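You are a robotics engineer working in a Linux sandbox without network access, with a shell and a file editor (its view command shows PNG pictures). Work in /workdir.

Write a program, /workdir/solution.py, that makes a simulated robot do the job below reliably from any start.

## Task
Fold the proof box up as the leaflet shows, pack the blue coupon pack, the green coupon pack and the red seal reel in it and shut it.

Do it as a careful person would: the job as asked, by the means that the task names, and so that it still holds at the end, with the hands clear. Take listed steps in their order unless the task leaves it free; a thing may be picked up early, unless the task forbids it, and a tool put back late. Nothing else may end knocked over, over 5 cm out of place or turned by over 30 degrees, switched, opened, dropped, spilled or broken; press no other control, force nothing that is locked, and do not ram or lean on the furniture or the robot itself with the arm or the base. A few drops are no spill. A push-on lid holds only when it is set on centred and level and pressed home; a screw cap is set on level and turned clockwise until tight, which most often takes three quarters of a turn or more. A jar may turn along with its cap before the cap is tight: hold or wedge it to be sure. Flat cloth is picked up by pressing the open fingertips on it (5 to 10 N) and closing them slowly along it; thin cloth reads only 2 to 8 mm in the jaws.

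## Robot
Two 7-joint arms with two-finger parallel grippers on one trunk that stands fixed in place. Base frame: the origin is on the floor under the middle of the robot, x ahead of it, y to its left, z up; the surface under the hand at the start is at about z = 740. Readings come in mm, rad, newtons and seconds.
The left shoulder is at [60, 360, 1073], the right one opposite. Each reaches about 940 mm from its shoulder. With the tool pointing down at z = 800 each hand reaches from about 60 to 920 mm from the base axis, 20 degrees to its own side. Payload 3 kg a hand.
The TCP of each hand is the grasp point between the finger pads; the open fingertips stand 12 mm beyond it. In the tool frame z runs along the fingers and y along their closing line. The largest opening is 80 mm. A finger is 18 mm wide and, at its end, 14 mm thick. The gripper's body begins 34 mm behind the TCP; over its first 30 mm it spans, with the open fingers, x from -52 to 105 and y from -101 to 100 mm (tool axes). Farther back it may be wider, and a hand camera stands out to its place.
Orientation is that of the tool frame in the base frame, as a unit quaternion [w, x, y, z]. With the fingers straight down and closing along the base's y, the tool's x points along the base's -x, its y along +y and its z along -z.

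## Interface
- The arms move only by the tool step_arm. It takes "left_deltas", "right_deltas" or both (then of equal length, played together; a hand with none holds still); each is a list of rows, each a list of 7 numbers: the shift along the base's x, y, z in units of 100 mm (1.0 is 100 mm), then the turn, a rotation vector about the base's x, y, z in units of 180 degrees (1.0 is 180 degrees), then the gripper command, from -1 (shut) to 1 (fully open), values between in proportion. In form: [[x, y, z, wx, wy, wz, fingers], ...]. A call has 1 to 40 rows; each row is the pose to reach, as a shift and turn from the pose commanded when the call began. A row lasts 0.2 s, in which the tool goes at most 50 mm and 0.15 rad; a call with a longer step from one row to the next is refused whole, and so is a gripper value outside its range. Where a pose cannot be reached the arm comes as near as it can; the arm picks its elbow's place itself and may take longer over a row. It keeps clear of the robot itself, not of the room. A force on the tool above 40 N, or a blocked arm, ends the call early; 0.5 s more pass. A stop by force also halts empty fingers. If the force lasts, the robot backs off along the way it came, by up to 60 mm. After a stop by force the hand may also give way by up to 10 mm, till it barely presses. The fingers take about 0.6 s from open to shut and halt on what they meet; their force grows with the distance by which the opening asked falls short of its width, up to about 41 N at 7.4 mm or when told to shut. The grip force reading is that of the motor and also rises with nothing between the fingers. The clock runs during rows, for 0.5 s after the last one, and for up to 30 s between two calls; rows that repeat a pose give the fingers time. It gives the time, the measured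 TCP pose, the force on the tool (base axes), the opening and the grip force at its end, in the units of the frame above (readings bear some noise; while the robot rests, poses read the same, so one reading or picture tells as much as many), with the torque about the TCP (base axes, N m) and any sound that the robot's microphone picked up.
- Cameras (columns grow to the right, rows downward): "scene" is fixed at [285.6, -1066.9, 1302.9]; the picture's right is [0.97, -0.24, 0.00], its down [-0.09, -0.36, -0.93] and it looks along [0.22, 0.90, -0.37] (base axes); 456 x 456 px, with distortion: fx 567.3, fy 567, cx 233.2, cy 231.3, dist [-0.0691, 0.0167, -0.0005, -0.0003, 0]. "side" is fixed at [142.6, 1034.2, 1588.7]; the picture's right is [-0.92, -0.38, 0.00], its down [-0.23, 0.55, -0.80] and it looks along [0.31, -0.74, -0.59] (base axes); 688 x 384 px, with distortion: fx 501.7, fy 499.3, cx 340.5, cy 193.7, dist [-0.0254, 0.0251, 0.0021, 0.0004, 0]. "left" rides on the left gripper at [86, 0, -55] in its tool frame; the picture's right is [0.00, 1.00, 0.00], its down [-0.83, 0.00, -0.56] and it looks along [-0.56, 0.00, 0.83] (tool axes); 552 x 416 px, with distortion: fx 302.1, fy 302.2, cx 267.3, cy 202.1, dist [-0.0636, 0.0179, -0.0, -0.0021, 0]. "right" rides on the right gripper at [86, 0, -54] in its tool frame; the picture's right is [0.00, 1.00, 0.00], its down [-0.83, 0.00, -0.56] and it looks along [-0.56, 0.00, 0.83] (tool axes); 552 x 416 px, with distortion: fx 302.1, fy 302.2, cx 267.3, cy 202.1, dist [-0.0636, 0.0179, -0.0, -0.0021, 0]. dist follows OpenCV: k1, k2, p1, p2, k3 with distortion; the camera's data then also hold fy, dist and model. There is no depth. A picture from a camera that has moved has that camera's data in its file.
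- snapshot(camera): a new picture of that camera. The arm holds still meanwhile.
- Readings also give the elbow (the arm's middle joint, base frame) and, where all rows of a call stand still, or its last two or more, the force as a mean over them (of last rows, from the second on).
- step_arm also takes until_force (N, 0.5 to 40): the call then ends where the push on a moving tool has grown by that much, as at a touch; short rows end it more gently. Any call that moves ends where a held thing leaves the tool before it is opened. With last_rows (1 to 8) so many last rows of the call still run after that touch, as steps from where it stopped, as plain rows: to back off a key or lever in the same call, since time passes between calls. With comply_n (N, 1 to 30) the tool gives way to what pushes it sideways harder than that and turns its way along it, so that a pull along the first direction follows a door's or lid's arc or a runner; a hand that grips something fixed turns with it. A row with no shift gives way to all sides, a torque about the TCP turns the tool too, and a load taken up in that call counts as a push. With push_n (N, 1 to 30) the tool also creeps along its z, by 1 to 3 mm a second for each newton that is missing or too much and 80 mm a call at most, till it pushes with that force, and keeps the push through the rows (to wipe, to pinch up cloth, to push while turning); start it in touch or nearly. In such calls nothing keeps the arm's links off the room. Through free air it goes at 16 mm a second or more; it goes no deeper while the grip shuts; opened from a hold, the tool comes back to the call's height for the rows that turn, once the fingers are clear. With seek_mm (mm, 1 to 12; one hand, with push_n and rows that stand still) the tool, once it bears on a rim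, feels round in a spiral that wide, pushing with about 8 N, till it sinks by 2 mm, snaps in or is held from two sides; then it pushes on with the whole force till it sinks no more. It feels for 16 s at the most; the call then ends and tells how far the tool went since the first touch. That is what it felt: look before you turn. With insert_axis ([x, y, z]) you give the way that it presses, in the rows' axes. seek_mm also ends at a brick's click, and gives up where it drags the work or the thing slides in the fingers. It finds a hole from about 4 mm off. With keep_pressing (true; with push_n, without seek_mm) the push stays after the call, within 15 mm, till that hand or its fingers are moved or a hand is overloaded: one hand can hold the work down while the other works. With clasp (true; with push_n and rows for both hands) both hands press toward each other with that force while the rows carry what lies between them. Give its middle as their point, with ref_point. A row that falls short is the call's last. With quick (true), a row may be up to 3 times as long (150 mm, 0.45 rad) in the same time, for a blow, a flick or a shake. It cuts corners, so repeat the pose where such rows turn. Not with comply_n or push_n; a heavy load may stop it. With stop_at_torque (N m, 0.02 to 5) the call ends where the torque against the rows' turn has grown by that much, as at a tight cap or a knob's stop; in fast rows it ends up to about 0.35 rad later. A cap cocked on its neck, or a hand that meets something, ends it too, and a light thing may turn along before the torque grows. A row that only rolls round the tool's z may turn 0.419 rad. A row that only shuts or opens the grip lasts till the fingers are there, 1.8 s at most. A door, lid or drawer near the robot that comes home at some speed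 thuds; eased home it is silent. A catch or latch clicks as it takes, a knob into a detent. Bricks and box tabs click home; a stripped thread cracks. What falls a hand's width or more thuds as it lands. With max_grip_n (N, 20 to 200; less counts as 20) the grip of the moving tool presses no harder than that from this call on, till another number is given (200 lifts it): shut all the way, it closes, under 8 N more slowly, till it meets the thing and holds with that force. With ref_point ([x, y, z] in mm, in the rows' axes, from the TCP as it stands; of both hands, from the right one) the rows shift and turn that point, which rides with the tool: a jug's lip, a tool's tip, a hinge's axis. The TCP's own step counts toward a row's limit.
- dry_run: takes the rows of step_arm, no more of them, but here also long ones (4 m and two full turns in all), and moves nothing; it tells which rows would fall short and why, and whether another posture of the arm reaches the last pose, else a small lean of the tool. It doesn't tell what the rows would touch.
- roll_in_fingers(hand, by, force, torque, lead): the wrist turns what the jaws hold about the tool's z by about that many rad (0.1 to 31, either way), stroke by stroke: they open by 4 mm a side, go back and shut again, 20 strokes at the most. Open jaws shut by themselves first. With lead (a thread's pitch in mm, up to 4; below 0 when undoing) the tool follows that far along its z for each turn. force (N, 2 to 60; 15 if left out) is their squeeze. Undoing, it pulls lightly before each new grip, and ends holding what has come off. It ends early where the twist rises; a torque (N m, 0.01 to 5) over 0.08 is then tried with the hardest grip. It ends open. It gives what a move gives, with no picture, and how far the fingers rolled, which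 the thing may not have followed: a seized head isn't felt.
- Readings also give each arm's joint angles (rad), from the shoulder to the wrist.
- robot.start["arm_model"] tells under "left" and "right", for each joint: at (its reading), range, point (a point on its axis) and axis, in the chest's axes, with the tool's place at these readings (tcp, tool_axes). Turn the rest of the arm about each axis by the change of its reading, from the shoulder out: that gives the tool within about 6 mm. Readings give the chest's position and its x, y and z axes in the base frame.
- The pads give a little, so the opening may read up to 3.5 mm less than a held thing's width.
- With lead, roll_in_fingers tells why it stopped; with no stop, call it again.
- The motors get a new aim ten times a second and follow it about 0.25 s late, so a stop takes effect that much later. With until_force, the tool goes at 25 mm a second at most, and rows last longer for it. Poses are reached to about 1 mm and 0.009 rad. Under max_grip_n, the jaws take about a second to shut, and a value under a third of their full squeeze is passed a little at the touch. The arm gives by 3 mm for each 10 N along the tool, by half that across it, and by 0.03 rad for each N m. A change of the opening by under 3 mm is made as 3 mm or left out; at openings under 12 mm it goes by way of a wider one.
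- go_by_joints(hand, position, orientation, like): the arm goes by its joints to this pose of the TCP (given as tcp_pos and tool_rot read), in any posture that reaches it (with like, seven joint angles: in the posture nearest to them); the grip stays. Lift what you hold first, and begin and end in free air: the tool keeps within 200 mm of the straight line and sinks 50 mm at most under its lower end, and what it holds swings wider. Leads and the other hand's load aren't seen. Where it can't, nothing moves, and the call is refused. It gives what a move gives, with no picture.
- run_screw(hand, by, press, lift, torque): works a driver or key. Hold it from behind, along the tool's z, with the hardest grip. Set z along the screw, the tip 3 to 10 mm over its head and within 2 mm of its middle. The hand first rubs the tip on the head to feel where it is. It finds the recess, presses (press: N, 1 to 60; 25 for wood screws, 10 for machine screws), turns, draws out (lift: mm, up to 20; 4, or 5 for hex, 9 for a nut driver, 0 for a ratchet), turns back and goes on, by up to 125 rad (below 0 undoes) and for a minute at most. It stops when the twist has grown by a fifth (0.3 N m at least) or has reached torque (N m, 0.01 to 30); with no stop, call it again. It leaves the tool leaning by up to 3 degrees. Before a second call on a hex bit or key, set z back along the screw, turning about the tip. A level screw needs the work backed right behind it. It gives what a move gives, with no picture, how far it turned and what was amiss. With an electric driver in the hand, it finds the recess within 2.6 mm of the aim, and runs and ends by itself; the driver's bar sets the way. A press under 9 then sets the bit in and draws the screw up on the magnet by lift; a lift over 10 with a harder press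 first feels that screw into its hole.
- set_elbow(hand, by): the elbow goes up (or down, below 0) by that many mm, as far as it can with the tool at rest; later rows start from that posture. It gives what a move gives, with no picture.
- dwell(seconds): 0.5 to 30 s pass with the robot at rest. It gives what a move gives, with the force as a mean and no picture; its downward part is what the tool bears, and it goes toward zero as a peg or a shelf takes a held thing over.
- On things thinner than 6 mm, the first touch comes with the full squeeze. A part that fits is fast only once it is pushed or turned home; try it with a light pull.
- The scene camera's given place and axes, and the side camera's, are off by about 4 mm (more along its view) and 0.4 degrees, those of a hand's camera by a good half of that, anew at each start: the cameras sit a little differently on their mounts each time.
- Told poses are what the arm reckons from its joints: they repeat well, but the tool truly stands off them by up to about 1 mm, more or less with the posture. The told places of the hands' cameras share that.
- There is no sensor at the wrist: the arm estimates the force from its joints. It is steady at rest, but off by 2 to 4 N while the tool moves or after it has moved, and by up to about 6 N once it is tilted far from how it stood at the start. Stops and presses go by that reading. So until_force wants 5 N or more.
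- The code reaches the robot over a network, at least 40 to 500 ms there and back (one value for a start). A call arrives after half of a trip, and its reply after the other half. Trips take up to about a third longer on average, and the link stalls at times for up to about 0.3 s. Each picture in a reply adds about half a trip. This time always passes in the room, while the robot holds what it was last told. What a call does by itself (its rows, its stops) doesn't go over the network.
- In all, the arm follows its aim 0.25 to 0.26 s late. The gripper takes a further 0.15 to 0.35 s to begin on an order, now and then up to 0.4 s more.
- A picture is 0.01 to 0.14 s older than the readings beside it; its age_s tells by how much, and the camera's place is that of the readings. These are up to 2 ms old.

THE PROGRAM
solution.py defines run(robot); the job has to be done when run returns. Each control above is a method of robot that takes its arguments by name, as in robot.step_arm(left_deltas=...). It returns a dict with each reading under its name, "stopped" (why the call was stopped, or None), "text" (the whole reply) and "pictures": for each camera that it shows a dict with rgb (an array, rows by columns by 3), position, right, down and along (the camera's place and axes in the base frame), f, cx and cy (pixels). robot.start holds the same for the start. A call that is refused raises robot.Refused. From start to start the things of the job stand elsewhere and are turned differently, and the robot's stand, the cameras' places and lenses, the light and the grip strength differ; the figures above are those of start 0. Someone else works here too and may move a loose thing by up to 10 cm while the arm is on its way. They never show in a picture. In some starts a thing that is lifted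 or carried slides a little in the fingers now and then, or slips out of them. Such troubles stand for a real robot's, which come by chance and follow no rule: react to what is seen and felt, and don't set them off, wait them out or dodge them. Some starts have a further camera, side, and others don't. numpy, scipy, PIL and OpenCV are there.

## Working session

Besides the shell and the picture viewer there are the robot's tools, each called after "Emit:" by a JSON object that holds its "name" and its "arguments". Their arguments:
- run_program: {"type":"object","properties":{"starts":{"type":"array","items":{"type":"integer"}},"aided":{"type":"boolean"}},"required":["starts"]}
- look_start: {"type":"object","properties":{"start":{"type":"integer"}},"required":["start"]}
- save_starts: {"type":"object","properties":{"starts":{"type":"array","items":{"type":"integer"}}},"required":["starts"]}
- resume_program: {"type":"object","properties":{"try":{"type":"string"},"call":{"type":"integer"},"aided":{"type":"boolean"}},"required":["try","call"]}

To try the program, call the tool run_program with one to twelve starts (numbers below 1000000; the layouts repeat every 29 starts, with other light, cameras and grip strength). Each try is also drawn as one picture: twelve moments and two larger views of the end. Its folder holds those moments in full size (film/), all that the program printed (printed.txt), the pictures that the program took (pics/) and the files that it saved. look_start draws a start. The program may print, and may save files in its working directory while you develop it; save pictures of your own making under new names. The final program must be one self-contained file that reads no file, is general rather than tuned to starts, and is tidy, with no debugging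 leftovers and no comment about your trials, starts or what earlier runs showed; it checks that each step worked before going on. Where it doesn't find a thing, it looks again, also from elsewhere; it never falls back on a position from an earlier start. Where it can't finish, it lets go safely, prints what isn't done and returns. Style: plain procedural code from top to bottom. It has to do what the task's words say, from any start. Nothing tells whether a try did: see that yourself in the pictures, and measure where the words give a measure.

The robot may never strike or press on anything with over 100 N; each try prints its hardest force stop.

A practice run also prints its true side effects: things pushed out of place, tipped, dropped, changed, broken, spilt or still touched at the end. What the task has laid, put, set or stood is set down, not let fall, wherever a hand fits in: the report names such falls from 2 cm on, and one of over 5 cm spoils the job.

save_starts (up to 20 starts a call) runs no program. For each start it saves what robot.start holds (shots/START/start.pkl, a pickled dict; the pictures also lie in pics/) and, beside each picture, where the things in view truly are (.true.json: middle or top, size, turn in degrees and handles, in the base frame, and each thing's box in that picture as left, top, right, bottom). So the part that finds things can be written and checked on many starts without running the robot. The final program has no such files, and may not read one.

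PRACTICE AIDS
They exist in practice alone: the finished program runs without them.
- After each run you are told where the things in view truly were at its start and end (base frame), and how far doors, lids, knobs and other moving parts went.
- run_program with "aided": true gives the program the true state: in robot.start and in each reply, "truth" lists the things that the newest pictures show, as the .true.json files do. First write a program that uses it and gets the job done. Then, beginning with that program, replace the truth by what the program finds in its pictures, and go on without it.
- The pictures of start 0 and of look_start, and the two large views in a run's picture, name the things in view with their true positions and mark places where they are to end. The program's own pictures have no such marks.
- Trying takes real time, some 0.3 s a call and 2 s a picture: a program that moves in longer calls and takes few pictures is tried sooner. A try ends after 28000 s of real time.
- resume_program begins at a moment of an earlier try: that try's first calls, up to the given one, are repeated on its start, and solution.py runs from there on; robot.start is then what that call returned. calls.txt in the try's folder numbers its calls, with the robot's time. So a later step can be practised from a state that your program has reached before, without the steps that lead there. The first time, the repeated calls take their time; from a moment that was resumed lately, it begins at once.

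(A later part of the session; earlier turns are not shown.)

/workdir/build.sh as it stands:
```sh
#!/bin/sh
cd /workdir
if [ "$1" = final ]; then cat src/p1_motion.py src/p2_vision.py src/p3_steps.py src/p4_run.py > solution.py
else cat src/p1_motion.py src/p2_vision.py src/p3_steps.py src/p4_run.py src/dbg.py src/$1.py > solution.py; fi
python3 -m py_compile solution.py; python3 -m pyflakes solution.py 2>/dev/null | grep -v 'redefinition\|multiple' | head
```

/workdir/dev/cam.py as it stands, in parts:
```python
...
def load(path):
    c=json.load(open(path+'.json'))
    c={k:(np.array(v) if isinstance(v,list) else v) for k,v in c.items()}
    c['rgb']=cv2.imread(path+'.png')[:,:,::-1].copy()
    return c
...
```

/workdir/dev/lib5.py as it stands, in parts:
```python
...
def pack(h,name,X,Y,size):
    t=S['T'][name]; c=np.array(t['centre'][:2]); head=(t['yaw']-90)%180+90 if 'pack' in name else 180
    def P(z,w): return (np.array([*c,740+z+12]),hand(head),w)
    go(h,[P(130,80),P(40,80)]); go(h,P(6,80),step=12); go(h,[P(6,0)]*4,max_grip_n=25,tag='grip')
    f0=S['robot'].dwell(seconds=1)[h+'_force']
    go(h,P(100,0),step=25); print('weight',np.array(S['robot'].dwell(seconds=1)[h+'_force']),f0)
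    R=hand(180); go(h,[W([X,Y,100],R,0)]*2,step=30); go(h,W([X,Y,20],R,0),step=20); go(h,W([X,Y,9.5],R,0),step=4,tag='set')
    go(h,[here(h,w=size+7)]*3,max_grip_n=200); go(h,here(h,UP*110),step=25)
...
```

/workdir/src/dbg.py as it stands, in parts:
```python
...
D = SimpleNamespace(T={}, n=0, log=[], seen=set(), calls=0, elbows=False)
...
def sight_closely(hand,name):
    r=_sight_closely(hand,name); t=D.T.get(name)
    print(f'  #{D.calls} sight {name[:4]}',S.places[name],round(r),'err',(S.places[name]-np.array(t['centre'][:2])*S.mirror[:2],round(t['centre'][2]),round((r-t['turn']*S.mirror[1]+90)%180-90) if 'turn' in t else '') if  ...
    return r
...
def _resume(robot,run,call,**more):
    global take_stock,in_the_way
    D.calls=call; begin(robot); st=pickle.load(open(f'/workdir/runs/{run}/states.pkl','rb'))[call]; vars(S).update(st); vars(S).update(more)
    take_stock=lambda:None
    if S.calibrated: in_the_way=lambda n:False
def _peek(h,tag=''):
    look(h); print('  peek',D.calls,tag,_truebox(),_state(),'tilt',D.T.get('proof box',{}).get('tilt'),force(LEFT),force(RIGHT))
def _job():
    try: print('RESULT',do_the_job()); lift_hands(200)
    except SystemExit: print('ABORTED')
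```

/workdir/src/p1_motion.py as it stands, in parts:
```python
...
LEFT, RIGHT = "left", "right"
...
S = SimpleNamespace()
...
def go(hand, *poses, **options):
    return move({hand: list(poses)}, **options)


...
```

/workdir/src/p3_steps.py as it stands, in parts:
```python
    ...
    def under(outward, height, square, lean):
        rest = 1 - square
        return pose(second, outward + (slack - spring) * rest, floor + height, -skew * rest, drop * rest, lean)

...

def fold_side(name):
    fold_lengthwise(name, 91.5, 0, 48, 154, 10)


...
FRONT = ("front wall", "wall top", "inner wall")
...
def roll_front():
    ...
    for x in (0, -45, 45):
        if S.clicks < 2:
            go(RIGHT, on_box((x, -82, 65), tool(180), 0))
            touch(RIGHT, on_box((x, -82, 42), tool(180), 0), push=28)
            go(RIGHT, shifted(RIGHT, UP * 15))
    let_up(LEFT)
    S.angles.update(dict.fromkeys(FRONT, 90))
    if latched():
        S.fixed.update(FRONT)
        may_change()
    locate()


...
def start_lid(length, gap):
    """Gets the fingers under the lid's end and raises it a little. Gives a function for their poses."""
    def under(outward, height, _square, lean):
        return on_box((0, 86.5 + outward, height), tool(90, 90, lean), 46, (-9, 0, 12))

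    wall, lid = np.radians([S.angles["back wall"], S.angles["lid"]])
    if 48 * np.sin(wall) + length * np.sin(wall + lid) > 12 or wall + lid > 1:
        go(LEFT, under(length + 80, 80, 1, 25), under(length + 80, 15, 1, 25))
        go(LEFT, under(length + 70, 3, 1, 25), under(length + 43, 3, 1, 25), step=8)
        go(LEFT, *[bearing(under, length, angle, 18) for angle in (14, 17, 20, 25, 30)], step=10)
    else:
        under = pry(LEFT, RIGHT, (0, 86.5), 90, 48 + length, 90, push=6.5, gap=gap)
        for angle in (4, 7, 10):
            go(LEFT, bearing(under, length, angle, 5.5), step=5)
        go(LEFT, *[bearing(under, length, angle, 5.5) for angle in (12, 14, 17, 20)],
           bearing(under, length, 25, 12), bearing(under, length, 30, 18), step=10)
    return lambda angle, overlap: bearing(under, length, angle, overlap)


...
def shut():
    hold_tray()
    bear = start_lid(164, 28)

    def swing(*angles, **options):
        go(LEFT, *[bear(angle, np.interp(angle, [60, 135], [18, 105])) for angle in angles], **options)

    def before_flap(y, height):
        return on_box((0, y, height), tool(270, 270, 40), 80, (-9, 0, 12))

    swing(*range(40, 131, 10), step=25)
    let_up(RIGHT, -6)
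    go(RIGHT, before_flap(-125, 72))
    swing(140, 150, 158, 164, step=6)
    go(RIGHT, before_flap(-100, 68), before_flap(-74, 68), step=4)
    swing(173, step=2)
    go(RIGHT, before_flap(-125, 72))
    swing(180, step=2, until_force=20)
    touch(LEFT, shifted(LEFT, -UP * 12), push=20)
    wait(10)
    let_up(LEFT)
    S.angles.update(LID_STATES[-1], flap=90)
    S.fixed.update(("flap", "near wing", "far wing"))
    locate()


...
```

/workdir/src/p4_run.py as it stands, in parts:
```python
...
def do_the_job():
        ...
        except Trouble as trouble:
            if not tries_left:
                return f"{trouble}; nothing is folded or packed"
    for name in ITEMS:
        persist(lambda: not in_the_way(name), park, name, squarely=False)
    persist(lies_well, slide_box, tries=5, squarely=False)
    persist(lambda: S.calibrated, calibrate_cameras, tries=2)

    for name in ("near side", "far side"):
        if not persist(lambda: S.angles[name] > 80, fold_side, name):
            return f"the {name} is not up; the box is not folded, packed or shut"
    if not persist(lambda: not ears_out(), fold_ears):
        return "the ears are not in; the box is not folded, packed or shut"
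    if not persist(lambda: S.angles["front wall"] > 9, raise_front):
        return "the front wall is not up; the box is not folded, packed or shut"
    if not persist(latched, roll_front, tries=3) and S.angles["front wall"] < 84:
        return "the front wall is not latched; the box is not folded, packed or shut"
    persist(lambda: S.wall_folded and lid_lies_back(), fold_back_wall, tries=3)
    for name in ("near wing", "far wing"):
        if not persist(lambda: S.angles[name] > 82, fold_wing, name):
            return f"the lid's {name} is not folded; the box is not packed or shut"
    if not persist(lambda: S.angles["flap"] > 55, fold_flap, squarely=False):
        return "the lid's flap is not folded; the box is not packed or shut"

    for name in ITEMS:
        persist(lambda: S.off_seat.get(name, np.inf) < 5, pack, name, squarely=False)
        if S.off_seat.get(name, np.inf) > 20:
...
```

```bash
cd /workdir && python3 - <<'E'
import pickle
log=pickle.load(open('/workdir/runs/063_start22/log.pkl','rb'))
for e in log:
    for t in e['truth'] or []:
        if 'blue' in t['name']: x=t
print(x)
E
cat > src/t3.py <<'E'
def run(robot):
    _resume(robot,'063_start22',346,calibrated=True,clicks=2,off_seat={'blue coupon pack':1},goal=np.array([508.,-114,0]),edge=340); _job()
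E
./build.sh t3
```

```text
{'name': 'blue coupon pack', 'centre': [534.0, -70.0, 753.0], 'size': [95.0, 48.0, 21.0], 'yaw': -179.0, 'tilt': 0, 'foot_top_z': [743.0, 764.0]}
```

Emit:
{"name": "resume_program", "arguments": {"try": "runs/063_start22", "call": 346, "aided": true}}

```text
start 22: the program ran to its end; ended at 696 s after 101 calls; force stops 3, the hardest at 40 N; side effects: none; picture: runs/064_start22/film.png
truly, at the start (base frame, mm): proof box middle [510.0, -61.0, 741.0], turned 1.0 degrees; blue coupon pack middle [430.0, 335.0, 750.0], turned 130.0 degrees; proof box inside top [510.0, -59.0, 743.0], turned 1.0 degrees; green coupon pack middle [722.0, 280.0, 750.0], turned 160.0 degrees; red seal reel middle [462.0, -420.0, 751.0], turned 150.0 degrees; leaflet middle [796.0, -174.0, 873.0], turned -97.0 degrees; proof box right front ear middle [627.0, -172.0, 741.0], turned to -0.0 degrees (shut 90.0, open 0.0); proof box inner wall middle [512.0, -226.0, 741.0], turned to 0.0 degrees (shut 90.0, open 0.0); proof box wall top middle [512.0, -199.0, 741.0], turned to -0.0 degrees (shut 90.0, open 0.0); proof box front wall middle [511.0, -172.0, 741.0], turned to -0.0 degrees (shut 90.0, open 0.0); proof box lid flap middle [506.0, 256.0, 741.0], turned to 0.0 degrees (shut 90.0, open 0.0); proof box lid middle [507.0, 155.0, 741.0], turned to 0.0 degrees (shut 90.0, open 0.0); proof box right side middle [626.0, -60.0, 741.0], turned to 0.0 degrees (shut 90.0, open 0.0); proof box left lid wing middle [402.0, 157.0, 741.0], turned to 0.0 degrees (shut 90.0, open 0.0); proof box left front ear middle [396.0, -175.0, 741.0], turned to -0.0 degrees (shut 90.0, open 0.0); proof box right lid wing middle [613.0, 160.0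, 741.0], turned to 0.0 degrees (shut 90.0, open 0.0)
truly, at the end (base frame, mm): proof box middle [510.0, -112.0, 741.0], turned 0.0 degrees; blue coupon pack middle [535.0, -69.0, 753.0], turned -179.0 degrees; proof box inside top [510.0, -110.0, 743.0], turned 0.0 degrees; green coupon pack middle [537.0, -138.0, 753.0], turned 180.0 degrees; red seal reel middle [455.0, -114.0, 754.0], turned 152.0 degrees; proof box wall top middle [510.0, -195.0, 790.0], turned to 88.2 degrees (shut 90.0, open 0.0); proof box lid flap middle [508.0, 188.0, 787.0], turned to 71.3 degrees (shut 90.0, open 0.0); proof box inner wall middle [510.0, -192.0, 766.0], turned to 91.0 degrees (shut 90.0, open 0.0); proof box front wall middle [510.0, -199.0, 766.0], turned to 89.4 degrees (shut 90.0, open 0.0); proof box right lid wing middle [595.0, 105.0, 775.0], turned to 89.8 degrees (shut 90.0, open 0.0); proof box right front ear middle [573.0, -195.0, 766.0], turned to 89.6 degrees (shut 90.0, open 0.0); proof box lid middle [508.0, 104.0, 756.0], turned to 4.8 degrees (shut 90.0, open 0.0); proof box left lid wing middle [421.0, 103.0, 775.0], turned to 89.4 degrees (shut 90.0, open 0.0); proof box right side middle [601.0, -111.0, 766.0], turned to 89.1 degrees (shut 90.0, open 0.0); proof box left side middle [418.0, -112.0, 766.0], turned to 89.1 degrees (shut 90.0, open 0.0); proof box right back ear middle [574.0, -27.0, 766.0], turned to 86.6 degrees (shut 90.0, open 0.0)
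truly, parts that move: proof box right front ear turns from 90 (shut) to 0 (open) degrees: -0 at the start, -0 to 89.6 on the way, 89.6 at the end; proof box inner wall turns from 90 (shut) to 0 (open) degrees: 0 at the start, 0 to 91 on the way, 91 at the end; proof box wall top turns from 90 (shut) to 0 (open) degrees: -0 at the start, -0 to 88.2 on the way, 88.2 at the end; proof box front wall turns from 90 (shut) to 0 (open) degrees: -0 at the start, -0 to 89.4 on the way, 89.4 at the end; proof box lid flap turns from 90 (shut) to 0 (open) degrees: 0 at the start, 0 to 71.3 on the way, 71.3 at the end; proof box lid turns from 90 (shut) to 0 (open) degrees: 0 at the start, 0 to 4.8 on the way, 4.8 at the end; proof box right side turns from 90 (shut) to 0 (open) degrees: 0 at the start, 0 to 89.1 on the way, 89.1 at the end; proof box left lid wing turns from 90 (shut) to 0 (open) degrees: 0 at the start, 0 to 89.4 on the way, 89.4 at the end
08.1 -111.4    0.7] err [-0.3 -2.   0.4] | bw=8 lid=0 flap=69 ns=92 nw=97 fs=88 fw=92 | TRUE fw=89 iw=91 llw=89 ls=89 lid=4 lf=71 rbe=87 rfe=90 rlw=90 rs=89 wt=88
  #353 sight gree [721.4 279.7] -19 err (array([-0.6, -0.3]), 750, '')
  #368 sight gree [ 535.4 -139.1] 0 err (array([-0.6, -0.1]), 753, '')
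#373 pack: [ 508.8 -114.5    0.6] err [ 0.4 -1.9  0.3] | bw=7 lid=2 flap=69 ns=92 nw=97 fs=89 fw=91 | TRUE 
#376 pack: [ 508.6 -114.6    0.6] err [ 0.2 -2.   0.3] | bw=8 lid=1 flap=69 ns=92 nw=97 fs=89 fw=92 | TRUE 
  #379 sight red  [ 463.8 -421.1] 0 err (array([ 1.8, -1.1]), 751, '')
  #392 sight red  [ 455.6 -116.2] 0 err (array([ 1.6, -1.2]), 754, '')
#396 pack: [ 508.6 -114.6    0.6] err [ 0.2 -2.   0.2] | bw=8 lid=1 flap=69 ns=92 nw=97 fs=89 fw=92 | TRUE 
  #403 [632] persist/shut/start_lid stopped in row 3 (left hand): the force on the tool passed its limit at 40 N (the readings are from  ('l', [504.0, 222.0, 755.0], [2.7, 0.6, -0.4])
shut: stopped in row 3 (left hand): the force on the tool passed its limit at 40 N (the readings are from after the stop); the commanded pose is now the measured one
  TROUBLE 403 [('shut', 1146), ('start_lid', 1096), ('go', 172), ('move', 167)]
#412 persist: [ 508.7 -114.6    0.6] err [ 0.  -2.3  0.4] | bw=8 lid=1 flap=69 ns=92 nw=97 fs=88 fw=91 | TRUE 
  #419 [656] persist/shut/start_lid stopped in row 4 (left hand): the force on the tool passed its limit at 40 N (the readings are from  ('l', [506.0, 221.0, 755.0], [1.9, 0.3, -1.5])
shut: stopped in row 4 (left hand): the force on the tool passed its limit at 40 N (the readings are from after the stop); the commanded pose is now the measured one
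  TROUBLE 419 [('shut', 1146), ('start_lid', 1096), ('go', 172), ('move', 167)]
  #427 go_by_joints left 
#429 persist: [ 509.6 -114.3    0.8] err [ 0.3 -1.9  0.5] | bw=6 lid=3 flap=69 ns=91 nw=97 fs=89 fw=91 | TRUE 
  #436 [682] persist/shut/start_lid stopped in row 5 (left hand): the force on the tool passed its limit at 40 N (the readings are from  ('l', [506.0, 216.0, 755.0], [2.1, -1.5, 1.5])
shut: stopped in row 5 (left hand): the force on the tool passed its limit at 40 N (the readings are from after the stop); the commanded pose is now the measured one
  TROUBLE 436 [('shut', 1146), ('start_lid', 1096), ('go', 172), ('move', 167)]
  #444 go_by_joints left 
  #445 go_by_joints right 
#447 persist: [ 509.7 -114.     0.9] err [ 0.1 -2.4  0.6] | bw=8 lid=2 flap=69 ns=92 nw=97 fs=89 fw=92 | TRUE 
RESULT the lid is not shut
```

```bash
cd /workdir && python3 - <<'E'
p='src/p3_steps.py'; s=open(p).read()
a='''length * np.sin(wall + lid) > 12 or wall + lid > 1:
        go(LEFT, under(length + 80, 80, 1, 25), under(length + 80, 15, 1, 25))
        go(LEFT, under(length + 70, 3, 1, 25), under(length + 43, 3, 1, 25), step=8)'''
b='''length * np.sin(wall + lid) > 18 or wall + lid > 1:
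        go(LEFT, under(length + 80, 80, 1, 25), under(length + 80, 22, 1, 25))
        go(LEFT, under(length + 70, 11, 1, 25), under(length + 43, 11, 1, 25), step=8)'''
assert a in s; s=s.replace(a,b); open(p,'w').write(s)
p='src/dbg.py'; s=open(p).read()
s=s.replace("t['turn']","t['yaw']").replace("'turn' in t","'yaw' in t"); open(p,'w').write(s)
E
cat > src/t3.py <<'E'
_wait=wait
def wait(s):
    _peek(RIGHT,'wait'); _wait(s)
def run(robot):
    _resume(robot,'064_start22',396); D.max_troubles=0; _job()
E
./build.sh t3
```

```text
(no output)
```

Emit:
{"name": "resume_program", "arguments": {"try": "runs/064_start22", "call": 396, "aided": true}}

```text
start 22: the program ran to its end; ended at 672 s after 25 calls; force stops 0; side effects: none; picture: runs/065_start22/film.png
truly, at the start (base frame, mm): proof box middle [510.0, -61.0, 741.0], turned 1.0 degrees; blue coupon pack middle [430.0, 335.0, 750.0], turned 130.0 degrees; proof box inside top [510.0, -59.0, 743.0], turned 1.0 degrees; green coupon pack middle [722.0, 280.0, 750.0], turned 160.0 degrees; red seal reel middle [462.0, -420.0, 751.0], turned 150.0 degrees; leaflet middle [796.0, -174.0, 873.0], turned -97.0 degrees; proof box right front ear middle [627.0, -172.0, 741.0], turned to -0.0 degrees (shut 90.0, open 0.0); proof box inner wall middle [512.0, -226.0, 741.0], turned to 0.0 degrees (shut 90.0, open 0.0); proof box wall top middle [512.0, -199.0, 741.0], turned to -0.0 degrees (shut 90.0, open 0.0); proof box front wall middle [511.0, -172.0, 741.0], turned to -0.0 degrees (shut 90.0, open 0.0); proof box lid flap middle [506.0, 256.0, 741.0], turned to 0.0 degrees (shut 90.0, open 0.0); proof box lid middle [507.0, 155.0, 741.0], turned to 0.0 degrees (shut 90.0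, open 0.0); proof box right side middle [626.0, -60.0, 741.0], turned to 0.0 degrees (shut 90.0, open 0.0); proof box left lid wing middle [402.0, 157.0, 741.0], turned to 0.0 degrees (shut 90.0, open 0.0); proof box left front ear middle [396.0, -175.0, 741.0], turned to -0.0 degrees (shut 90.0, open 0.0); proof box right lid wing middle [613.0, 160.0, 741.0], turned to 0.0 degrees (shut 90.0, open 0.0)
truly, at the end (base frame, mm): proof box middle [509.0, -116.0, 741.0], turned 0.0 degrees; blue coupon pack middle [534.0, -73.0, 753.0], turned -179.0 degrees; proof box inside top [509.0, -114.0, 743.0], turned 0.0 degrees; green coupon pack middle [536.0, -142.0, 753.0], turned 180.0 degrees; red seal reel middle [454.0, -118.0, 754.0], turned 152.0 degrees; proof box wall top middle [510.0, -199.0, 790.0], turned to 88.2 degrees (shut 90.0, open 0.0); proof box lid middle [509.0, -109.0, 790.0], turned to 92.2 degrees (shut 90.0, open 0.0); proof box lid flap middle [510.0, -191.0, 771.0], turned to 87.3 degrees (shut 90.0, open 0.0); proof box inner wall middle [510.0, -196.0, 766.0], turned to 90.9 degrees (shut 90.0, open 0.0); proof box front wall middle [510.0, -203.0, 766.0], turned to 89.4 degrees (shut 90.0, open 0.0); proof box right lid wing middle [596.0, -111.0, 772.0], turned to 89.8 degrees (shut 90.0, open 0.0); proof box right side middle [601.0, -115.0, 766.0], turned to 89.4 degrees (shut 90.0, open 0.0); proof box left lid wing middle [422.0, -113.0, 772.0], turned to 89.4 degrees (shut 90.0, open 0.0); proof box left side middle [417.0, -117.0, 766.0], turned to 89.4 degrees (shut 90.0, open 0.0); proof box back wall middle [508.0, -28.0, 766.0], turned to 87.3 degrees (shut 90.0, open 0.0); proof box right back ear middle [573.0, -32.0, 766.0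], turned to 89.4 degrees (shut 90.0, open 0.0)
truly, parts that move: proof box right front ear turns from 90 (shut) to 0 (open) degrees: -0 at the start, -0 to 89.6 on the way, 89.6 at the end; proof box inner wall turns from 90 (shut) to 0 (open) degrees: 0 at the start, 0 to 90.9 on the way, 90.9 at the end; proof box wall top turns from 90 (shut) to 0 (open) degrees: -0 at the start, -0 to 88.2 on the way, 88.2 at the end; proof box front wall turns from 90 (shut) to 0 (open) degrees: -0 at the start, -0 to 89.4 on the way, 89.4 at the end; proof box lid flap turns from 90 (shut) to 0 (open) degrees: 0 at the start, 0 to 103.1 on the way, 87.3 at the end; proof box lid turns from 90 (shut) to 0 (open) degrees: 0 at the start, 0 to 92.2 on the way, 92.2 at the end; proof box right side turns from 90 (shut) to 0 (open) degrees: 0 at the start, 0 to 89.4 on the way, 89.4 at the end; proof box left lid wing turns from 90 (shut) to 0 (open) degrees: 0 at the start, 0 to 89.4 on the way, 89.4 at the end
  peek 414 wait [ 509.  -115.7    0.7] bw=90 fw=89 iw=91 lbe=90 llw=89 lid=92 lf=88 rbe=90 rfe=90 rlw=90 wt=88 tilt 0 [ 0.4 -0.4  2.7] [-2.5  2.1 -0.2]
  #419 go_by_joints left 
#421 shut: [ 513.7 -117.3    0.6] err [ 4.5 -1.5 -0.1] | bw=89 lid=90 ns=87 fs=95 | TRUE bw=87 fw=89 iw=91 llw=89 ls=89 lid=92 lf=87 rbe=89 rlw=90 rs=89 wt=88
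RESULT None
```

View /workdir/runs/065_start22/film.png

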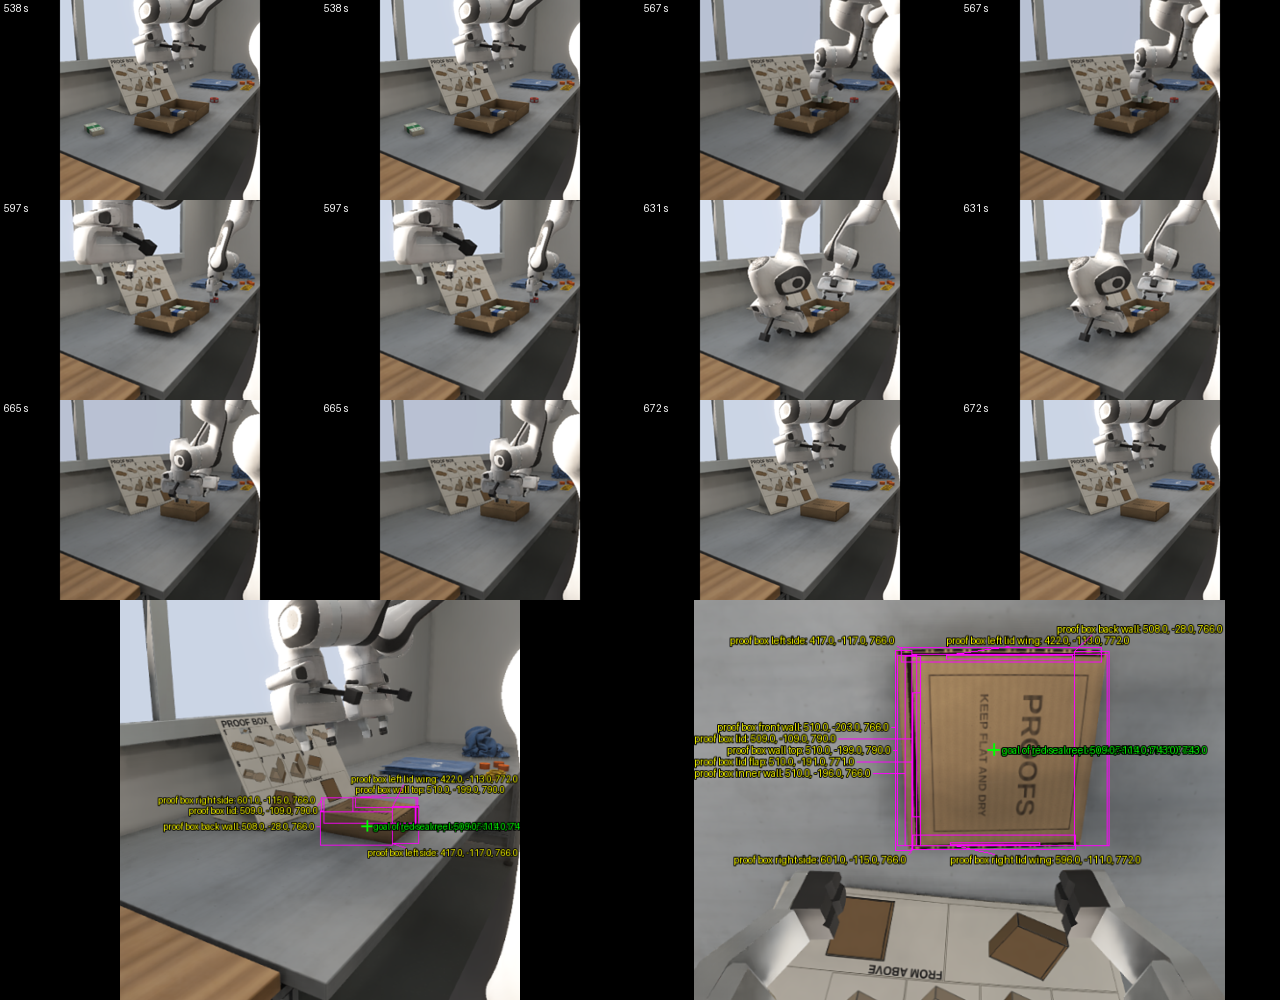

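```bash
cd /workdir
./build.sh t2
```

```text
(no output)
```

```bash
cd /workdir && python3 - <<'E'
p='src/p3_steps.py'; s=open(p).read()
a='''        S.fixed.update(FRONT)
'''
b='''        S.angles.update(dict.fromkeys(SIDES, 89.5))
        S.fixed.update(FRONT + SIDES)
'''
assert a in s; s=s.replace(a,b)
s=s.replace('def fold_side(name):','SIDES = ("near side", "far side")\nWINGS = ("near wing", "far wing")\n\n\ndef fold_side(name):')
s=s.replace('''S.fixed.update(("flap", "near wing", "far wing"))''','''S.fixed.update(("flap", *WINGS))''')
open(p,'w').write(s)
p='src/p4_run.py'; s=open(p).read()
s=s.replace('''in ("near side", "far side"):''','in SIDES:').replace('''in ("near wing", "far wing"):''','in WINGS:')
open(p,'w').write(s)
E
./build.sh t2
```

```text
(no output)
```

Emit:
{"name": "run_program", "arguments": {"starts": [10,23,27], "aided": true}}

```text
start 10: the program ran to its end; ended at 989 s after 547 calls; force stops 1, the hardest at 40 N; side effects: none; picture: runs/066_start10/film.png
truly, at the start (base frame, mm): proof box middle [547.0, 122.0, 741.0], turned -171.0 degrees; blue coupon pack middle [454.0, 400.0, 750.0], turned -104.0 degrees; proof box inside top [547.0, 120.0, 743.0], turned -171.0 degrees; green coupon pack middle [602.0, 393.0, 750.0], turned -20.0 degrees; red seal reel middle [532.0, -312.0, 751.0], turned 80.0 degrees; proof box right lid wing middle [475.0, -111.0, 741.0], turned to 0.0 degrees (shut 90.0, open 0.0); proof box lid middle [579.0, -92.0, 741.0], turned to 0.0 degrees (shut 90.0, open 0.0); proof box right back ear middle [449.0, -5.0, 741.0], turned to 0.0 degrees (shut 90.0, open 0.0); proof box inner wall middle [522.0, 285.0, 741.0], turned to 0.0 degrees (shut 90.0, open 0.0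); proof box lid flap middle [594.0, -192.0, 741.0], turned to 0.0 degrees (shut 90.0, open 0.0); proof box back wall middle [563.0, 12.0, 741.0], turned to -0.0 degrees (shut 90.0, open 0.0); proof box wall top middle [526.0, 258.0, 741.0], turned to -0.0 degrees (shut 90.0, open 0.0); proof box front wall middle [530.0, 231.0, 741.0], turned to -0.0 degrees (shut 90.0, open 0.0); proof box left lid wing middle [684.0, -80.0, 741.0], turned to 0.0 degrees (shut 90.0, open 0.0); proof box right front ear middle [416.0, 215.0, 741.0], turned to -0.0 degrees (shut 90.0, open 0.0); proof box left front ear middle [644.0, 250.0, 741.0], turned to -0.0 degrees (shut 90.0, open 0.0)
truly, at the end (base frame, mm): proof box middle [518.0, 117.0, 741.0], turned -180.0 degrees; blue coupon pack middle [547.0, 74.0, 753.0], turned 0.0 degrees; proof box inside top [518.0, 116.0, 743.0], turned -180.0 degrees; green coupon pack middle [548.0, 144.0, 753.0], turned -1.0 degrees; red seal reel middle [464.0, 117.0, 754.0], turned 56.0 degrees; proof box wall top middle [518.0, 201.0, 790.0], turned to 86.7 degrees (shut 90.0, open 0.0); proof box lid middle [518.0, 111.0, 786.0], turned to 94.5 degrees (shut 90.0, open 0.0); proof box inner wall middle [518.0, 197.0, 766.0], turned to 92.4 degrees (shut 90.0, open 0.0); proof box front wall middle [518.0, 204.0, 766.0], turned to 89.4 degrees (shut 90.0, open 0.0); proof box lid flap middle [518.0, 193.0, 763.0], turned to 85.3 degrees (shut 90.0, open 0.0); proof box left front ear middle [580.0, 201.0, 766.0], turned to 89.6 degrees (shut 90.0, open 0.0); proof box left lid wing middle [605.0, 113.0, 767.0], turned to 89.6 degrees (shut 90.0, open 0.0); proof box left side middle [610.0, 118.0, 766.0], turned to 89.6 degrees (shut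 90.0, open 0.0); proof box right front ear middle [456.0, 201.0, 766.0], turned to 89.6 degrees (shut 90.0, open 0.0); proof box right lid wing middle [431.0, 113.0, 767.0], turned to 89.3 degrees (shut 90.0, open 0.0); proof box right side middle [427.0, 117.0, 766.0], turned to 89.6 degrees (shut 90.0, open 0.0)
truly, parts that move: proof box right lid wing turns from 90 (shut) to 0 (open) degrees: 0 at the start, 0 to 151.9 on the way, 89.3 at the end; proof box lid turns from 90 (shut) to 0 (open) degrees: 0 at the start, -0.2 to 94.5 on the way, 94.5 at the end; proof box right back ear turns from 90 (shut) to 0 (open) degrees: 0 at the start, -22.4 to 151.8 on the way, 89.4 at the end; proof box inner wall turns from 90 (shut) to 0 (open) degrees: 0 at the start, 0 to 107.7 on the way, 92.4 at the end; proof box lid flap turns from 90 (shut) to 0 (open) degrees: 0 at the start, 0 to 118.9 on the way, 85.3 at the end; proof box back wall turns from 90 (shut) to 0 (open) degrees: -0 at the start, -0.6 to 90.5 on the way, 87.8 at the end; proof box wall top turns from 90 (shut) to 0 (open) degrees: -0 at the start, -0 to 97.5 on the way, 86.7 at the end; proof box front wall turns from 90 (shut) to 0 (open) degrees: -0 at the start, -0 to 91.8 on the way, 89.4 at the end
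ed in row 20 (right hand): the force on the tool passed its limit at 40 N (the readings are from after the stop); the commanded pose is now the measured one
  TROUBLE 210 [('fold_ears', 988), ('turn_ear_in', 968), ('go', 172), ('move', 167)]
  #218 go_by_joints left 
#233 persist: [522.5 -73.6  -1.6] err [ 0.3  0.6 -0.3] | ns=85 fs=87 | TRUE lbe=89 lfe=83 rbe=88 rfe=49
#244 slide_box: [ 511.7 -108.4   -0.2] err [ 0.5  0.8 -0.3] | ns=86 fs=87 | TRUE 
#260 fold_ears: [ 513.9 -108.1    0. ] err [ 0.5  0.5 -0.3] | ns=87 fs=87 | TRUE rfe=81 rs=86
#287 raise_front: [ 513.7 -107.7   -0.3] err [ 0.2  0.6 -0.2] | fw=17 ns=86 fs=87 | TRUE fw=15 wt=7
  #304 [530] do_the_job/persist/roll_front  heard: click, click ('l', [513.0, 188.0, 803.0], [-6.3, -1.4, 22.3])
#310 roll_front: [ 514.7 -108.2   -0.3] err [ 0.4  0.  -0.2] |  | TRUE fw=89 iw=93 lfe=90 ls=89 rfe=90 rs=89 wt=86
  #342 go_by_joints right 
#344 fold_back_wall/lay_lid_back: [ 515.8 -110.6   -0.3] err [ 0.6 -0.5 -0.2] | bw=-1 lid=8 | TRUE lid=4
  #373 go_by_joints left 
#375 fold_wing/fold_lengthwise: [ 517.4 -110.9   -0.1] err [ 0.7 -0.8 -0.2] | bw=-1 lid=8 nw=91 | TRUE rlw=90
#404 fold_wing/fold_lengthwise: [ 517.5 -109.9   -0.2] err [ 0.8 -0.8 -0.2] | bw=0 lid=7 nw=91 fw=92 | TRUE llw=90
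  #432 go_by_joints right 
#434 fold_flap: [ 518.  -109.9   -0.2] err [ 0.7 -0.1 -0.1] | bw=0 lid=7 flap=66 nw=90 fw=90 | TRUE lf=69
#437 pack: [ 517.9 -110.    -0.2] err [ 0.7 -0.1 -0.1] | bw=0 lid=7 flap=66 nw=90 fw=90 | TRUE 
  #440 sight blue [ 452.5 -424.5] -77 err (array([ 0.5, -0.5]), 750, -1)
  #454 sight blue [545.1 -70.1] 0 err (array([-1.9, -0.1]), 753, 0)
#459 pack: [ 518.2 -109.8   -0.1] err [ 0.5 -0.7 -0.2] | bw=0 lid=7 flap=67 nw=90 fw=90 | TRUE 
#462 pack: [ 518.2 -110.    -0.1] err [ 0.5 -0.9 -0.2] | bw=-1 lid=7 flap=66 nw=90 fw=90 | TRUE 
  #466 sight gree [ 600.4 -424.3] 16 err (array([-1.6, -0.3]), 750, -1)
  #480 sight gree [ 547.6 -138.6] 0 err (array([-0.4, -0.6]), 753, -1)
#484 pack: [ 518.2 -112.2   -0.2] err [ 0.5 -0.3 -0.2] | bw=0 lid=7 flap=66 nw=90 fw=90 | TRUE 
#487 pack: [ 518.3 -112.3   -0.2] err [ 0.6 -0.4 -0.2] | bw=0 lid=7 flap=66 nw=90 fw=90 | TRUE 
  #492 sight red  [479.4 279.5] -90 err (array([1.4, 0.5]), 751, -35)
  #506 sight red  [ 463.8 -111.1] -90 err (array([-0.2,  0.9]), 754, -34)
#511 pack: [ 518.3 -112.4   -0.2] err [ 0.6 -0.6 -0.3] | bw=-2 lid=7 flap=66 nw=90 fw=90 | TRUE 
#547 shut: [ 519.2 -118.1   -0.5] err [ 0.8 -0.8 -0.2] | bw=88 lid=89 | TRUE lid=94 lf=85
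RESULT None

start 23: the program ran to its end; ended at 352 s after 183 calls; force stops 2, the hardest at 40 N; side effects: proof box lid is still touched; picture: runs/066_start23/film.png
truly, at the start (base frame, mm): proof box middle [379.0, -131.0, 741.0], turned -10.0 degrees; blue coupon pack middle [337.0, 336.0, 750.0], turned -132.0 degrees; proof box inside top [380.0, -129.0, 743.0], turned -10.0 degrees; green coupon pack middle [329.0, 477.0, 750.0], turned -114.0 degrees; red seal reel middle [490.0, -344.0, 751.0], turned -74.0 degrees; proof box right front ear middle [474.0, -261.0, 741.0], turned to -0.0 degrees (shut 90.0, open 0.0); leaflet middle [682.0, 134.0, 873.0], turned -83.0 degrees; proof box right side middle [493.0, -150.0, 741.0], turned to 0.0 degrees (shut 90.0, open 0.0); proof box lid flap middle [433.0, 182.0, 741.0], turned to 0.0 degrees (shut 90.0, open 0.0); proof box front wall middle [361.0, -240.0, 741.0], turned to -0.0 degrees (shut 90.0, open 0.0); proof box wall top middle [356.0, -267.0, 741.0], turned to -0.0 degrees (shut 90.0, open 0.0); proof box inner wall middle [352.0, -293.0, 741.0], turned to 0.0 degrees (shut 90.0, open 0.0); proof box right back ear middle [512.0, -41.0, 741.0], turned to 0.0 degrees (shut 90.0, open 0.0); proof box lid middle [416.0, 83.0, 741.0], turned to 0.0 degrees (shut 90.0, open 0.0); proof box right lid wing middle [521.0, 68.0, 741.0], turned to 0.0 degrees (shut 90.0, open 0.0); proof box back wall middle [398.0, -21.0, 741.0], turned to -0.0 degrees (shut 90.0, open 0.0)
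truly, at the end (base frame, mm): proof box middle [398.0, -116.0, 742.0], turned -2.0 degrees; blue coupon pack middle [337.0, 336.0, 750.0], turned -132.0 degrees; proof box inside top [398.0, -114.0, 743.0], turned -2.0 degrees; green coupon pack middle [329.0, 477.0, 750.0], turned -114.0 degrees; red seal reel middle [485.0, -400.0, 751.0], turned -69.0 degrees; proof box lid flap middle [407.0, 201.0, 741.0], turned to 0.2 degrees (shut 90.0, open 0.0); proof box lid middle [404.0, 100.0, 741.0], turned to -0.0 degrees (shut 90.0, open 0.0); proof box left front ear middle [296.0, -225.0, 765.0], turned to -11.5 degrees (shut 90.0, open 0.0); proof box left lid wing middle [299.0, 106.0, 741.0], turned to 0.1 degrees (shut 90.0, open 0.0); proof box right lid wing middle [510.0, 100.0, 741.0], turned to 0.1 degrees (shut 90.0, open 0.0); proof box left side middle [305.0, -113.0, 766.0], turned to 85.5 degrees (shut 90.0, open 0.0); proof box front wall middle [395.0, -227.0, 742.0], turned to 0.0 degrees (shut 90.0, open 0.0); proof box wall top middle [394.0, -254.0, 742.0], turned to 0.5 degrees (shut 90.0, open 0.0); proof box back wall middle [401.0, -5.0, 741.0], turned to -0.0 degrees (shut 90.0, open 0.0); proof box inner wall middle [393.0, -281.0, 742.0], turned to -0.0 degrees (shut 90.0, open 0.0); proof box right front ear middle [459.0, -204.0, 767.0], turned to 83.1 degrees (shut 90.0, open 0.0)
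truly, parts that move: proof box right front ear turns from 90 (shut) to 0 (open) degrees: -0 at the start, -25.8 to 143.8 on the way, 83.1 at the end; proof box right side turns from 90 (shut) to 0 (open) degrees: 0 at the start, 0 to 145.4 on the way, 86.6 at the end; proof box lid flap turns from 90 (shut) to 0 (open) degrees: 0 at the start, 0 to 0.2 on the way, 0.2 at the end; proof box front wall turns from 90 (shut) to 0 (open) degrees: -0 at the start, -0 to 0.1 on the way, 0 at the end; proof box wall top turns from 90 (shut) to 0 (open) degrees: -0 at the start, -0 to 0.6 on the way, 0.5 at the end; proof box inner wall turns from 90 (shut) to 0 (open) degrees: 0 at the start, 0 to 0 on the way, -0 at the end; proof box right back ear turns from 90 (shut) to 0 (open) degrees: 0 at the start, -25.8 to 151.5 on the way, 87.7 at the end; proof box lid turns from 90 (shut) to 0 (open) degrees: 0 at the start, -0.1 to 0.2 on the way, -0 at the end
ock: goal [ 400 -114    0] edge 244.0 {'blue': [338.0, 335.0], 'gree': [330.0, 477.0], 'red ': [489.0, -343.0]}
  #15 sight red  [ 490.5 -343.3] 0 err (array([0.5, 0.7]), 751, 74)
  #32 [54] do_the_job/persist/slide_box stopped in row 5 (right hand): the force on the tool passed its limit at 40 N (the readings are from ('l', [416.0, 122.0, 755.0], [3.1, 0.3, 0.0]) ('r', [372.0, -234.0, 755.0], [-1.9, -2.5, 3.6])
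slide box: stopped in row 5 (right hand): the force on the tool passed its limit at 40 N (the readings are from after the stop); the commanded pose is now the measured one
  TROUBLE 32 [('slide_box', 816), ('move', 167)]
#41 persist: [ 381.1 -124.6   -8.3] err [-0.3  1.4 -0.1] |  | TRUE 
  #47 [78] do_the_job/persist/slide_box stopped in row 3 (right hand): the force on the tool passed its limit at 40 N (the readings are from ('l', [416.0, 124.0, 755.0], [1.1, -0.5, -0.1]) ('r', [370.0, -233.0, 755.0], [-1.9, -1.9, 3.6])
slide box: stopped in row 3 (right hand): the force on the tool passed its limit at 40 N (the readings are from after the stop); the commanded pose is now the measured one
  TROUBLE 47 [('slide_box', 816), ('move', 167)]
#56 persist: [ 382.  -122.8   -7.9] err [-0.2  1.4  0. ] |  | TRUE 
  #66 go_by_joints right 
#68 slide_box: [ 394.6 -115.5   -2. ] err [-0.2  1.2 -0.1] |  | TRUE 
#81 calibrate_cameras: [ 395.  -115.8   -1.9] err [0.1 0.9 0.1] |  | TRUE 
  #110 go_by_joints left 
#112 fold_side/fold_lengthwise: [ 396.8 -115.2   -2. ] err [-0.1  1.1  0. ] | ns=87 | TRUE lbe=-12 lfe=-12 ls=86
#142 fold_side/fold_lengthwise: [ 396.1 -116.2   -1.8] err [0.3 1.1 0.1] | ns=87 fs=87 | TRUE rbe=-12 rfe=-12 rs=86
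  #166 [319] persist/fold_ears/turn_ear_in  right hand out of reach, approached as far as the arm can: row 5 (row 5: joint 4 at its end (1 is at the shoulder); short by 19.0 mm and 0.0 rad) ('r', [282.0, -231.0, 841.0], [0.8, -1.2, -2.0])
fold ears: a pose is out of reach
  TROUBLE 166 [('fold_ears', 988), ('turn_ear_in', 959), ('go', 172), ('move', 167)]
  #174 go_by_joints right 
#176 persist: [ 398.3 -114.9   -1.5] err [0.7 1.  0.3] | ns=86 fs=88 | TRUE rbe=88 rfe=83
  #182 [351] persist/fold_ears/turn_ear_in  right hand out of reach, approached as far as the arm can: row 4 (row 4: joint 4 at its end (1 is at the shoulder); short by 25.0 mm and 0.0 rad) ('r', [280.0, -219.0, 850.0], [-0.5, -0.5, -0.3])
fold ears: a pose is out of reach
  TROUBLE 182 [('fold_ears', 988), ('turn_ear_in', 959), ('go', 172), ('move', 167)]
ABORTED

start 27: the program ran to its end; ended at 531 s after 304 calls; force stops 0; side effects: none; picture: runs/066_start27/film.png
truly, at the start (base frame, mm): proof box middle [614.0, -26.0, 741.0], turned 50.0 degrees; blue coupon pack middle [736.0, 325.0, 750.0], turned -136.0 degrees; proof box inside top [612.0, -25.0, 743.0], turned 50.0 degrees; green coupon pack middle [519.0, 465.0, 750.0], turned 172.0 degrees; red seal reel middle [598.0, -354.0, 751.0], turned 96.0 degrees; proof box left side middle [539.0, -115.0, 741.0], turned to 0.0 degrees (shut 90.0, open 0.0); proof box left front ear middle [626.0, -187.0, 741.0], turned to -0.0 degrees (shut 90.0, open 0.0); proof box left back ear middle [455.0, -44.0, 741.0], turned to 0.0 degrees (shut 90.0, open 0.0); proof box front wall middle [699.0, -98.0, 741.0], turned to -0.0 degrees (shut 90.0, open 0.0); proof box wall top middle [720.0, -115.0, 741.0], turned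 to -0.0 degrees (shut 90.0, open 0.0); proof box inner wall middle [740.0, -133.0, 741.0], turned to 0.0 degrees (shut 90.0, open 0.0); proof box right lid wing middle [513.0, 195.0, 741.0], turned to 0.0 degrees (shut 90.0, open 0.0); proof box back wall middle [529.0, 45.0, 741.0], turned to -0.0 degrees (shut 90.0, open 0.0); proof box right back ear middle [603.0, 133.0, 741.0], turned to 0.0 degrees (shut 90.0, open 0.0); proof box right side middle [688.0, 62.0, 741.0], turned to 0.0 degrees (shut 90.0, open 0.0); proof box right front ear middle [774.0, -10.0, 741.0], turned to -0.0 degrees (shut 90.0, open 0.0)
truly, at the end (base frame, mm): proof box middle [572.0, -118.0, 742.0], turned 1.0 degrees; blue coupon pack middle [736.0, 325.0, 750.0], turned -136.0 degrees; proof box inside top [572.0, -116.0, 743.0], turned 1.0 degrees; green coupon pack middle [519.0, 465.0, 750.0], turned 172.0 degrees; red seal reel middle [599.0, -400.0, 751.0], turned 96.0 degrees; proof box inner wall middle [574.0, -244.0, 786.0], turned to 51.2 degrees (shut 90.0, open 0.0); proof box right front ear middle [637.0, -203.0, 767.0], turned to 83.5 degrees (shut 90.0, open 0.0); proof box left front ear middle [508.0, -206.0, 768.0], turned to 82.4 degrees (shut 90.0, open 0.0); proof box right side middle [664.0, -116.0, 766.0], turned to 87.5 degrees (shut 90.0, open 0.0); proof box wall top middle [574.0, -251.0, 761.0], turned to 41.1 degrees (shut 90.0, open 0.0); proof box lid middle [568.0, 98.0, 741.0], turned to 0.0 degrees (shut 90.0, open 0.0); proof box front wall middle [573.0, -227.0, 750.0], turned to 20.3 degrees (shut 90.0, open 0.0); proof box left side middle [478.0, -119.0, 766.0], turned to 84.8 degrees (shut 90.0, open 0.0); proof box right lid wing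 middle [674.0, 103.0, 742.0], turned to 0.2 degrees (shut 90.0, open 0.0); proof box right back ear middle [636.0, -32.0, 767.0], turned to 86.9 degrees (shut 90.0, open 0.0); proof box lid flap middle [566.0, 199.0, 742.0], turned to 0.2 degrees (shut 90.0, open 0.0)
truly, parts that move: proof box left side turns from 90 (shut) to 0 (open) degrees: 0 at the start, 0 to 142.3 on the way, 84.8 at the end; proof box left front ear turns from 90 (shut) to 0 (open) degrees: -0 at the start, -17.4 to 142.7 on the way, 82.4 at the end; proof box left back ear turns from 90 (shut) to 0 (open) degrees: 0 at the start, -17.3 to 154.9 on the way, 89.1 at the end; proof box front wall turns from 90 (shut) to 0 (open) degrees: -0 at the start, -0 to 91.2 on the way, 20.3 at the end; proof box wall top turns from 90 (shut) to 0 (open) degrees: -0 at the start, -0 to 97.4 on the way, 41.1 at the end; proof box inner wall turns from 90 (shut) to 0 (open) degrees: 0 at the start, 0 to 108.6 on the way, 51.2 at the end; proof box right lid wing turns from 90 (shut) to 0 (open) degrees: 0 at the start, 0 to 0.2 on the way, 0.2 at the end; proof box back wall turns from 90 (shut) to 0 (open) degrees: -0 at the start, -0.4 to 0.2 on the way, -0 at the end
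#12 take_stock/take_stock: [611.7 -24.3  49.9] err [-2.1  2.1 -0.2] |  | TRUE 
stock: goal [ 560. -114.    0.] edge 400.0 {'blue': [734.0, 327.0], 'gree': [518.0, 462.0], 'red ': [594.0, -352.0]}
  #15 sight red  [ 595.3 -353. ] 0 err (array([-2.7,  1. ]), 751, 84)
#51 slide_box: [ 598.2 -108.4   13.4] err [-1.9  2.1 -0.2] |  | TRUE 
#62 slide_box: [ 584.4 -113.5    6.2] err [-2.1  2.3 -0.3] |  | TRUE 
#73 slide_box: [ 572.1 -114.6    2.9] err [-1.9  2.2 -0.2] |  | TRUE 
#84 slide_box: [ 565.2 -114.4    1.1] err [-2.   2.3 -0.3] |  | TRUE 
#97 calibrate_cameras: [ 566.4 -115.1    1.3] err [-0.8  1.6 -0. ] |  | TRUE 
#128 fold_side/fold_lengthwise: [ 568.3 -114.9    1.2] err [-0.9  1.4 -0. ] | ns=85 | TRUE lbe=-6 lfe=-6 ls=84
#156 fold_side/fold_lengthwise: [ 568.  -116.3    1.1] err [-0.6  1.2  0.1] | ns=85 fs=88 | TRUE rbe=-13 rfe=-13 rs=87
#190 fold_ears: [ 567.7 -116.5    1. ] err [-0.9  1.2  0.1] | ns=85 fs=89 | TRUE lbe=89 lfe=84 rbe=87 rfe=84
#217 raise_front: [ 567.8 -117.     0.6] err [-1.   0.9 -0.1] | fw=12 ns=86 fs=88 | TRUE fw=14 wt=7
#246 roll_front: [ 568.8 -117.2    0.6] err [-1.4  0.9 -0.1] | fw=49 wt=59 iw=46 ns=86 fs=88 | TRUE fw=47 iw=62 wt=51
#275 roll_front: [ 569.6 -117.1    0.8] err [-1.   0.6 -0.2] | fw=17 wt=64 iw=91 ns=86 fs=88 | TRUE fw=21 iw=51 wt=40
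#304 roll_front: [ 570.2 -116.8    0.8] err [-1.5  0.8 -0.1] | fw=16 wt=61 iw=92 ns=86 fs=88 | TRUE 
RESULT the front wall is not latched; the box is not folded, packed or shut
```

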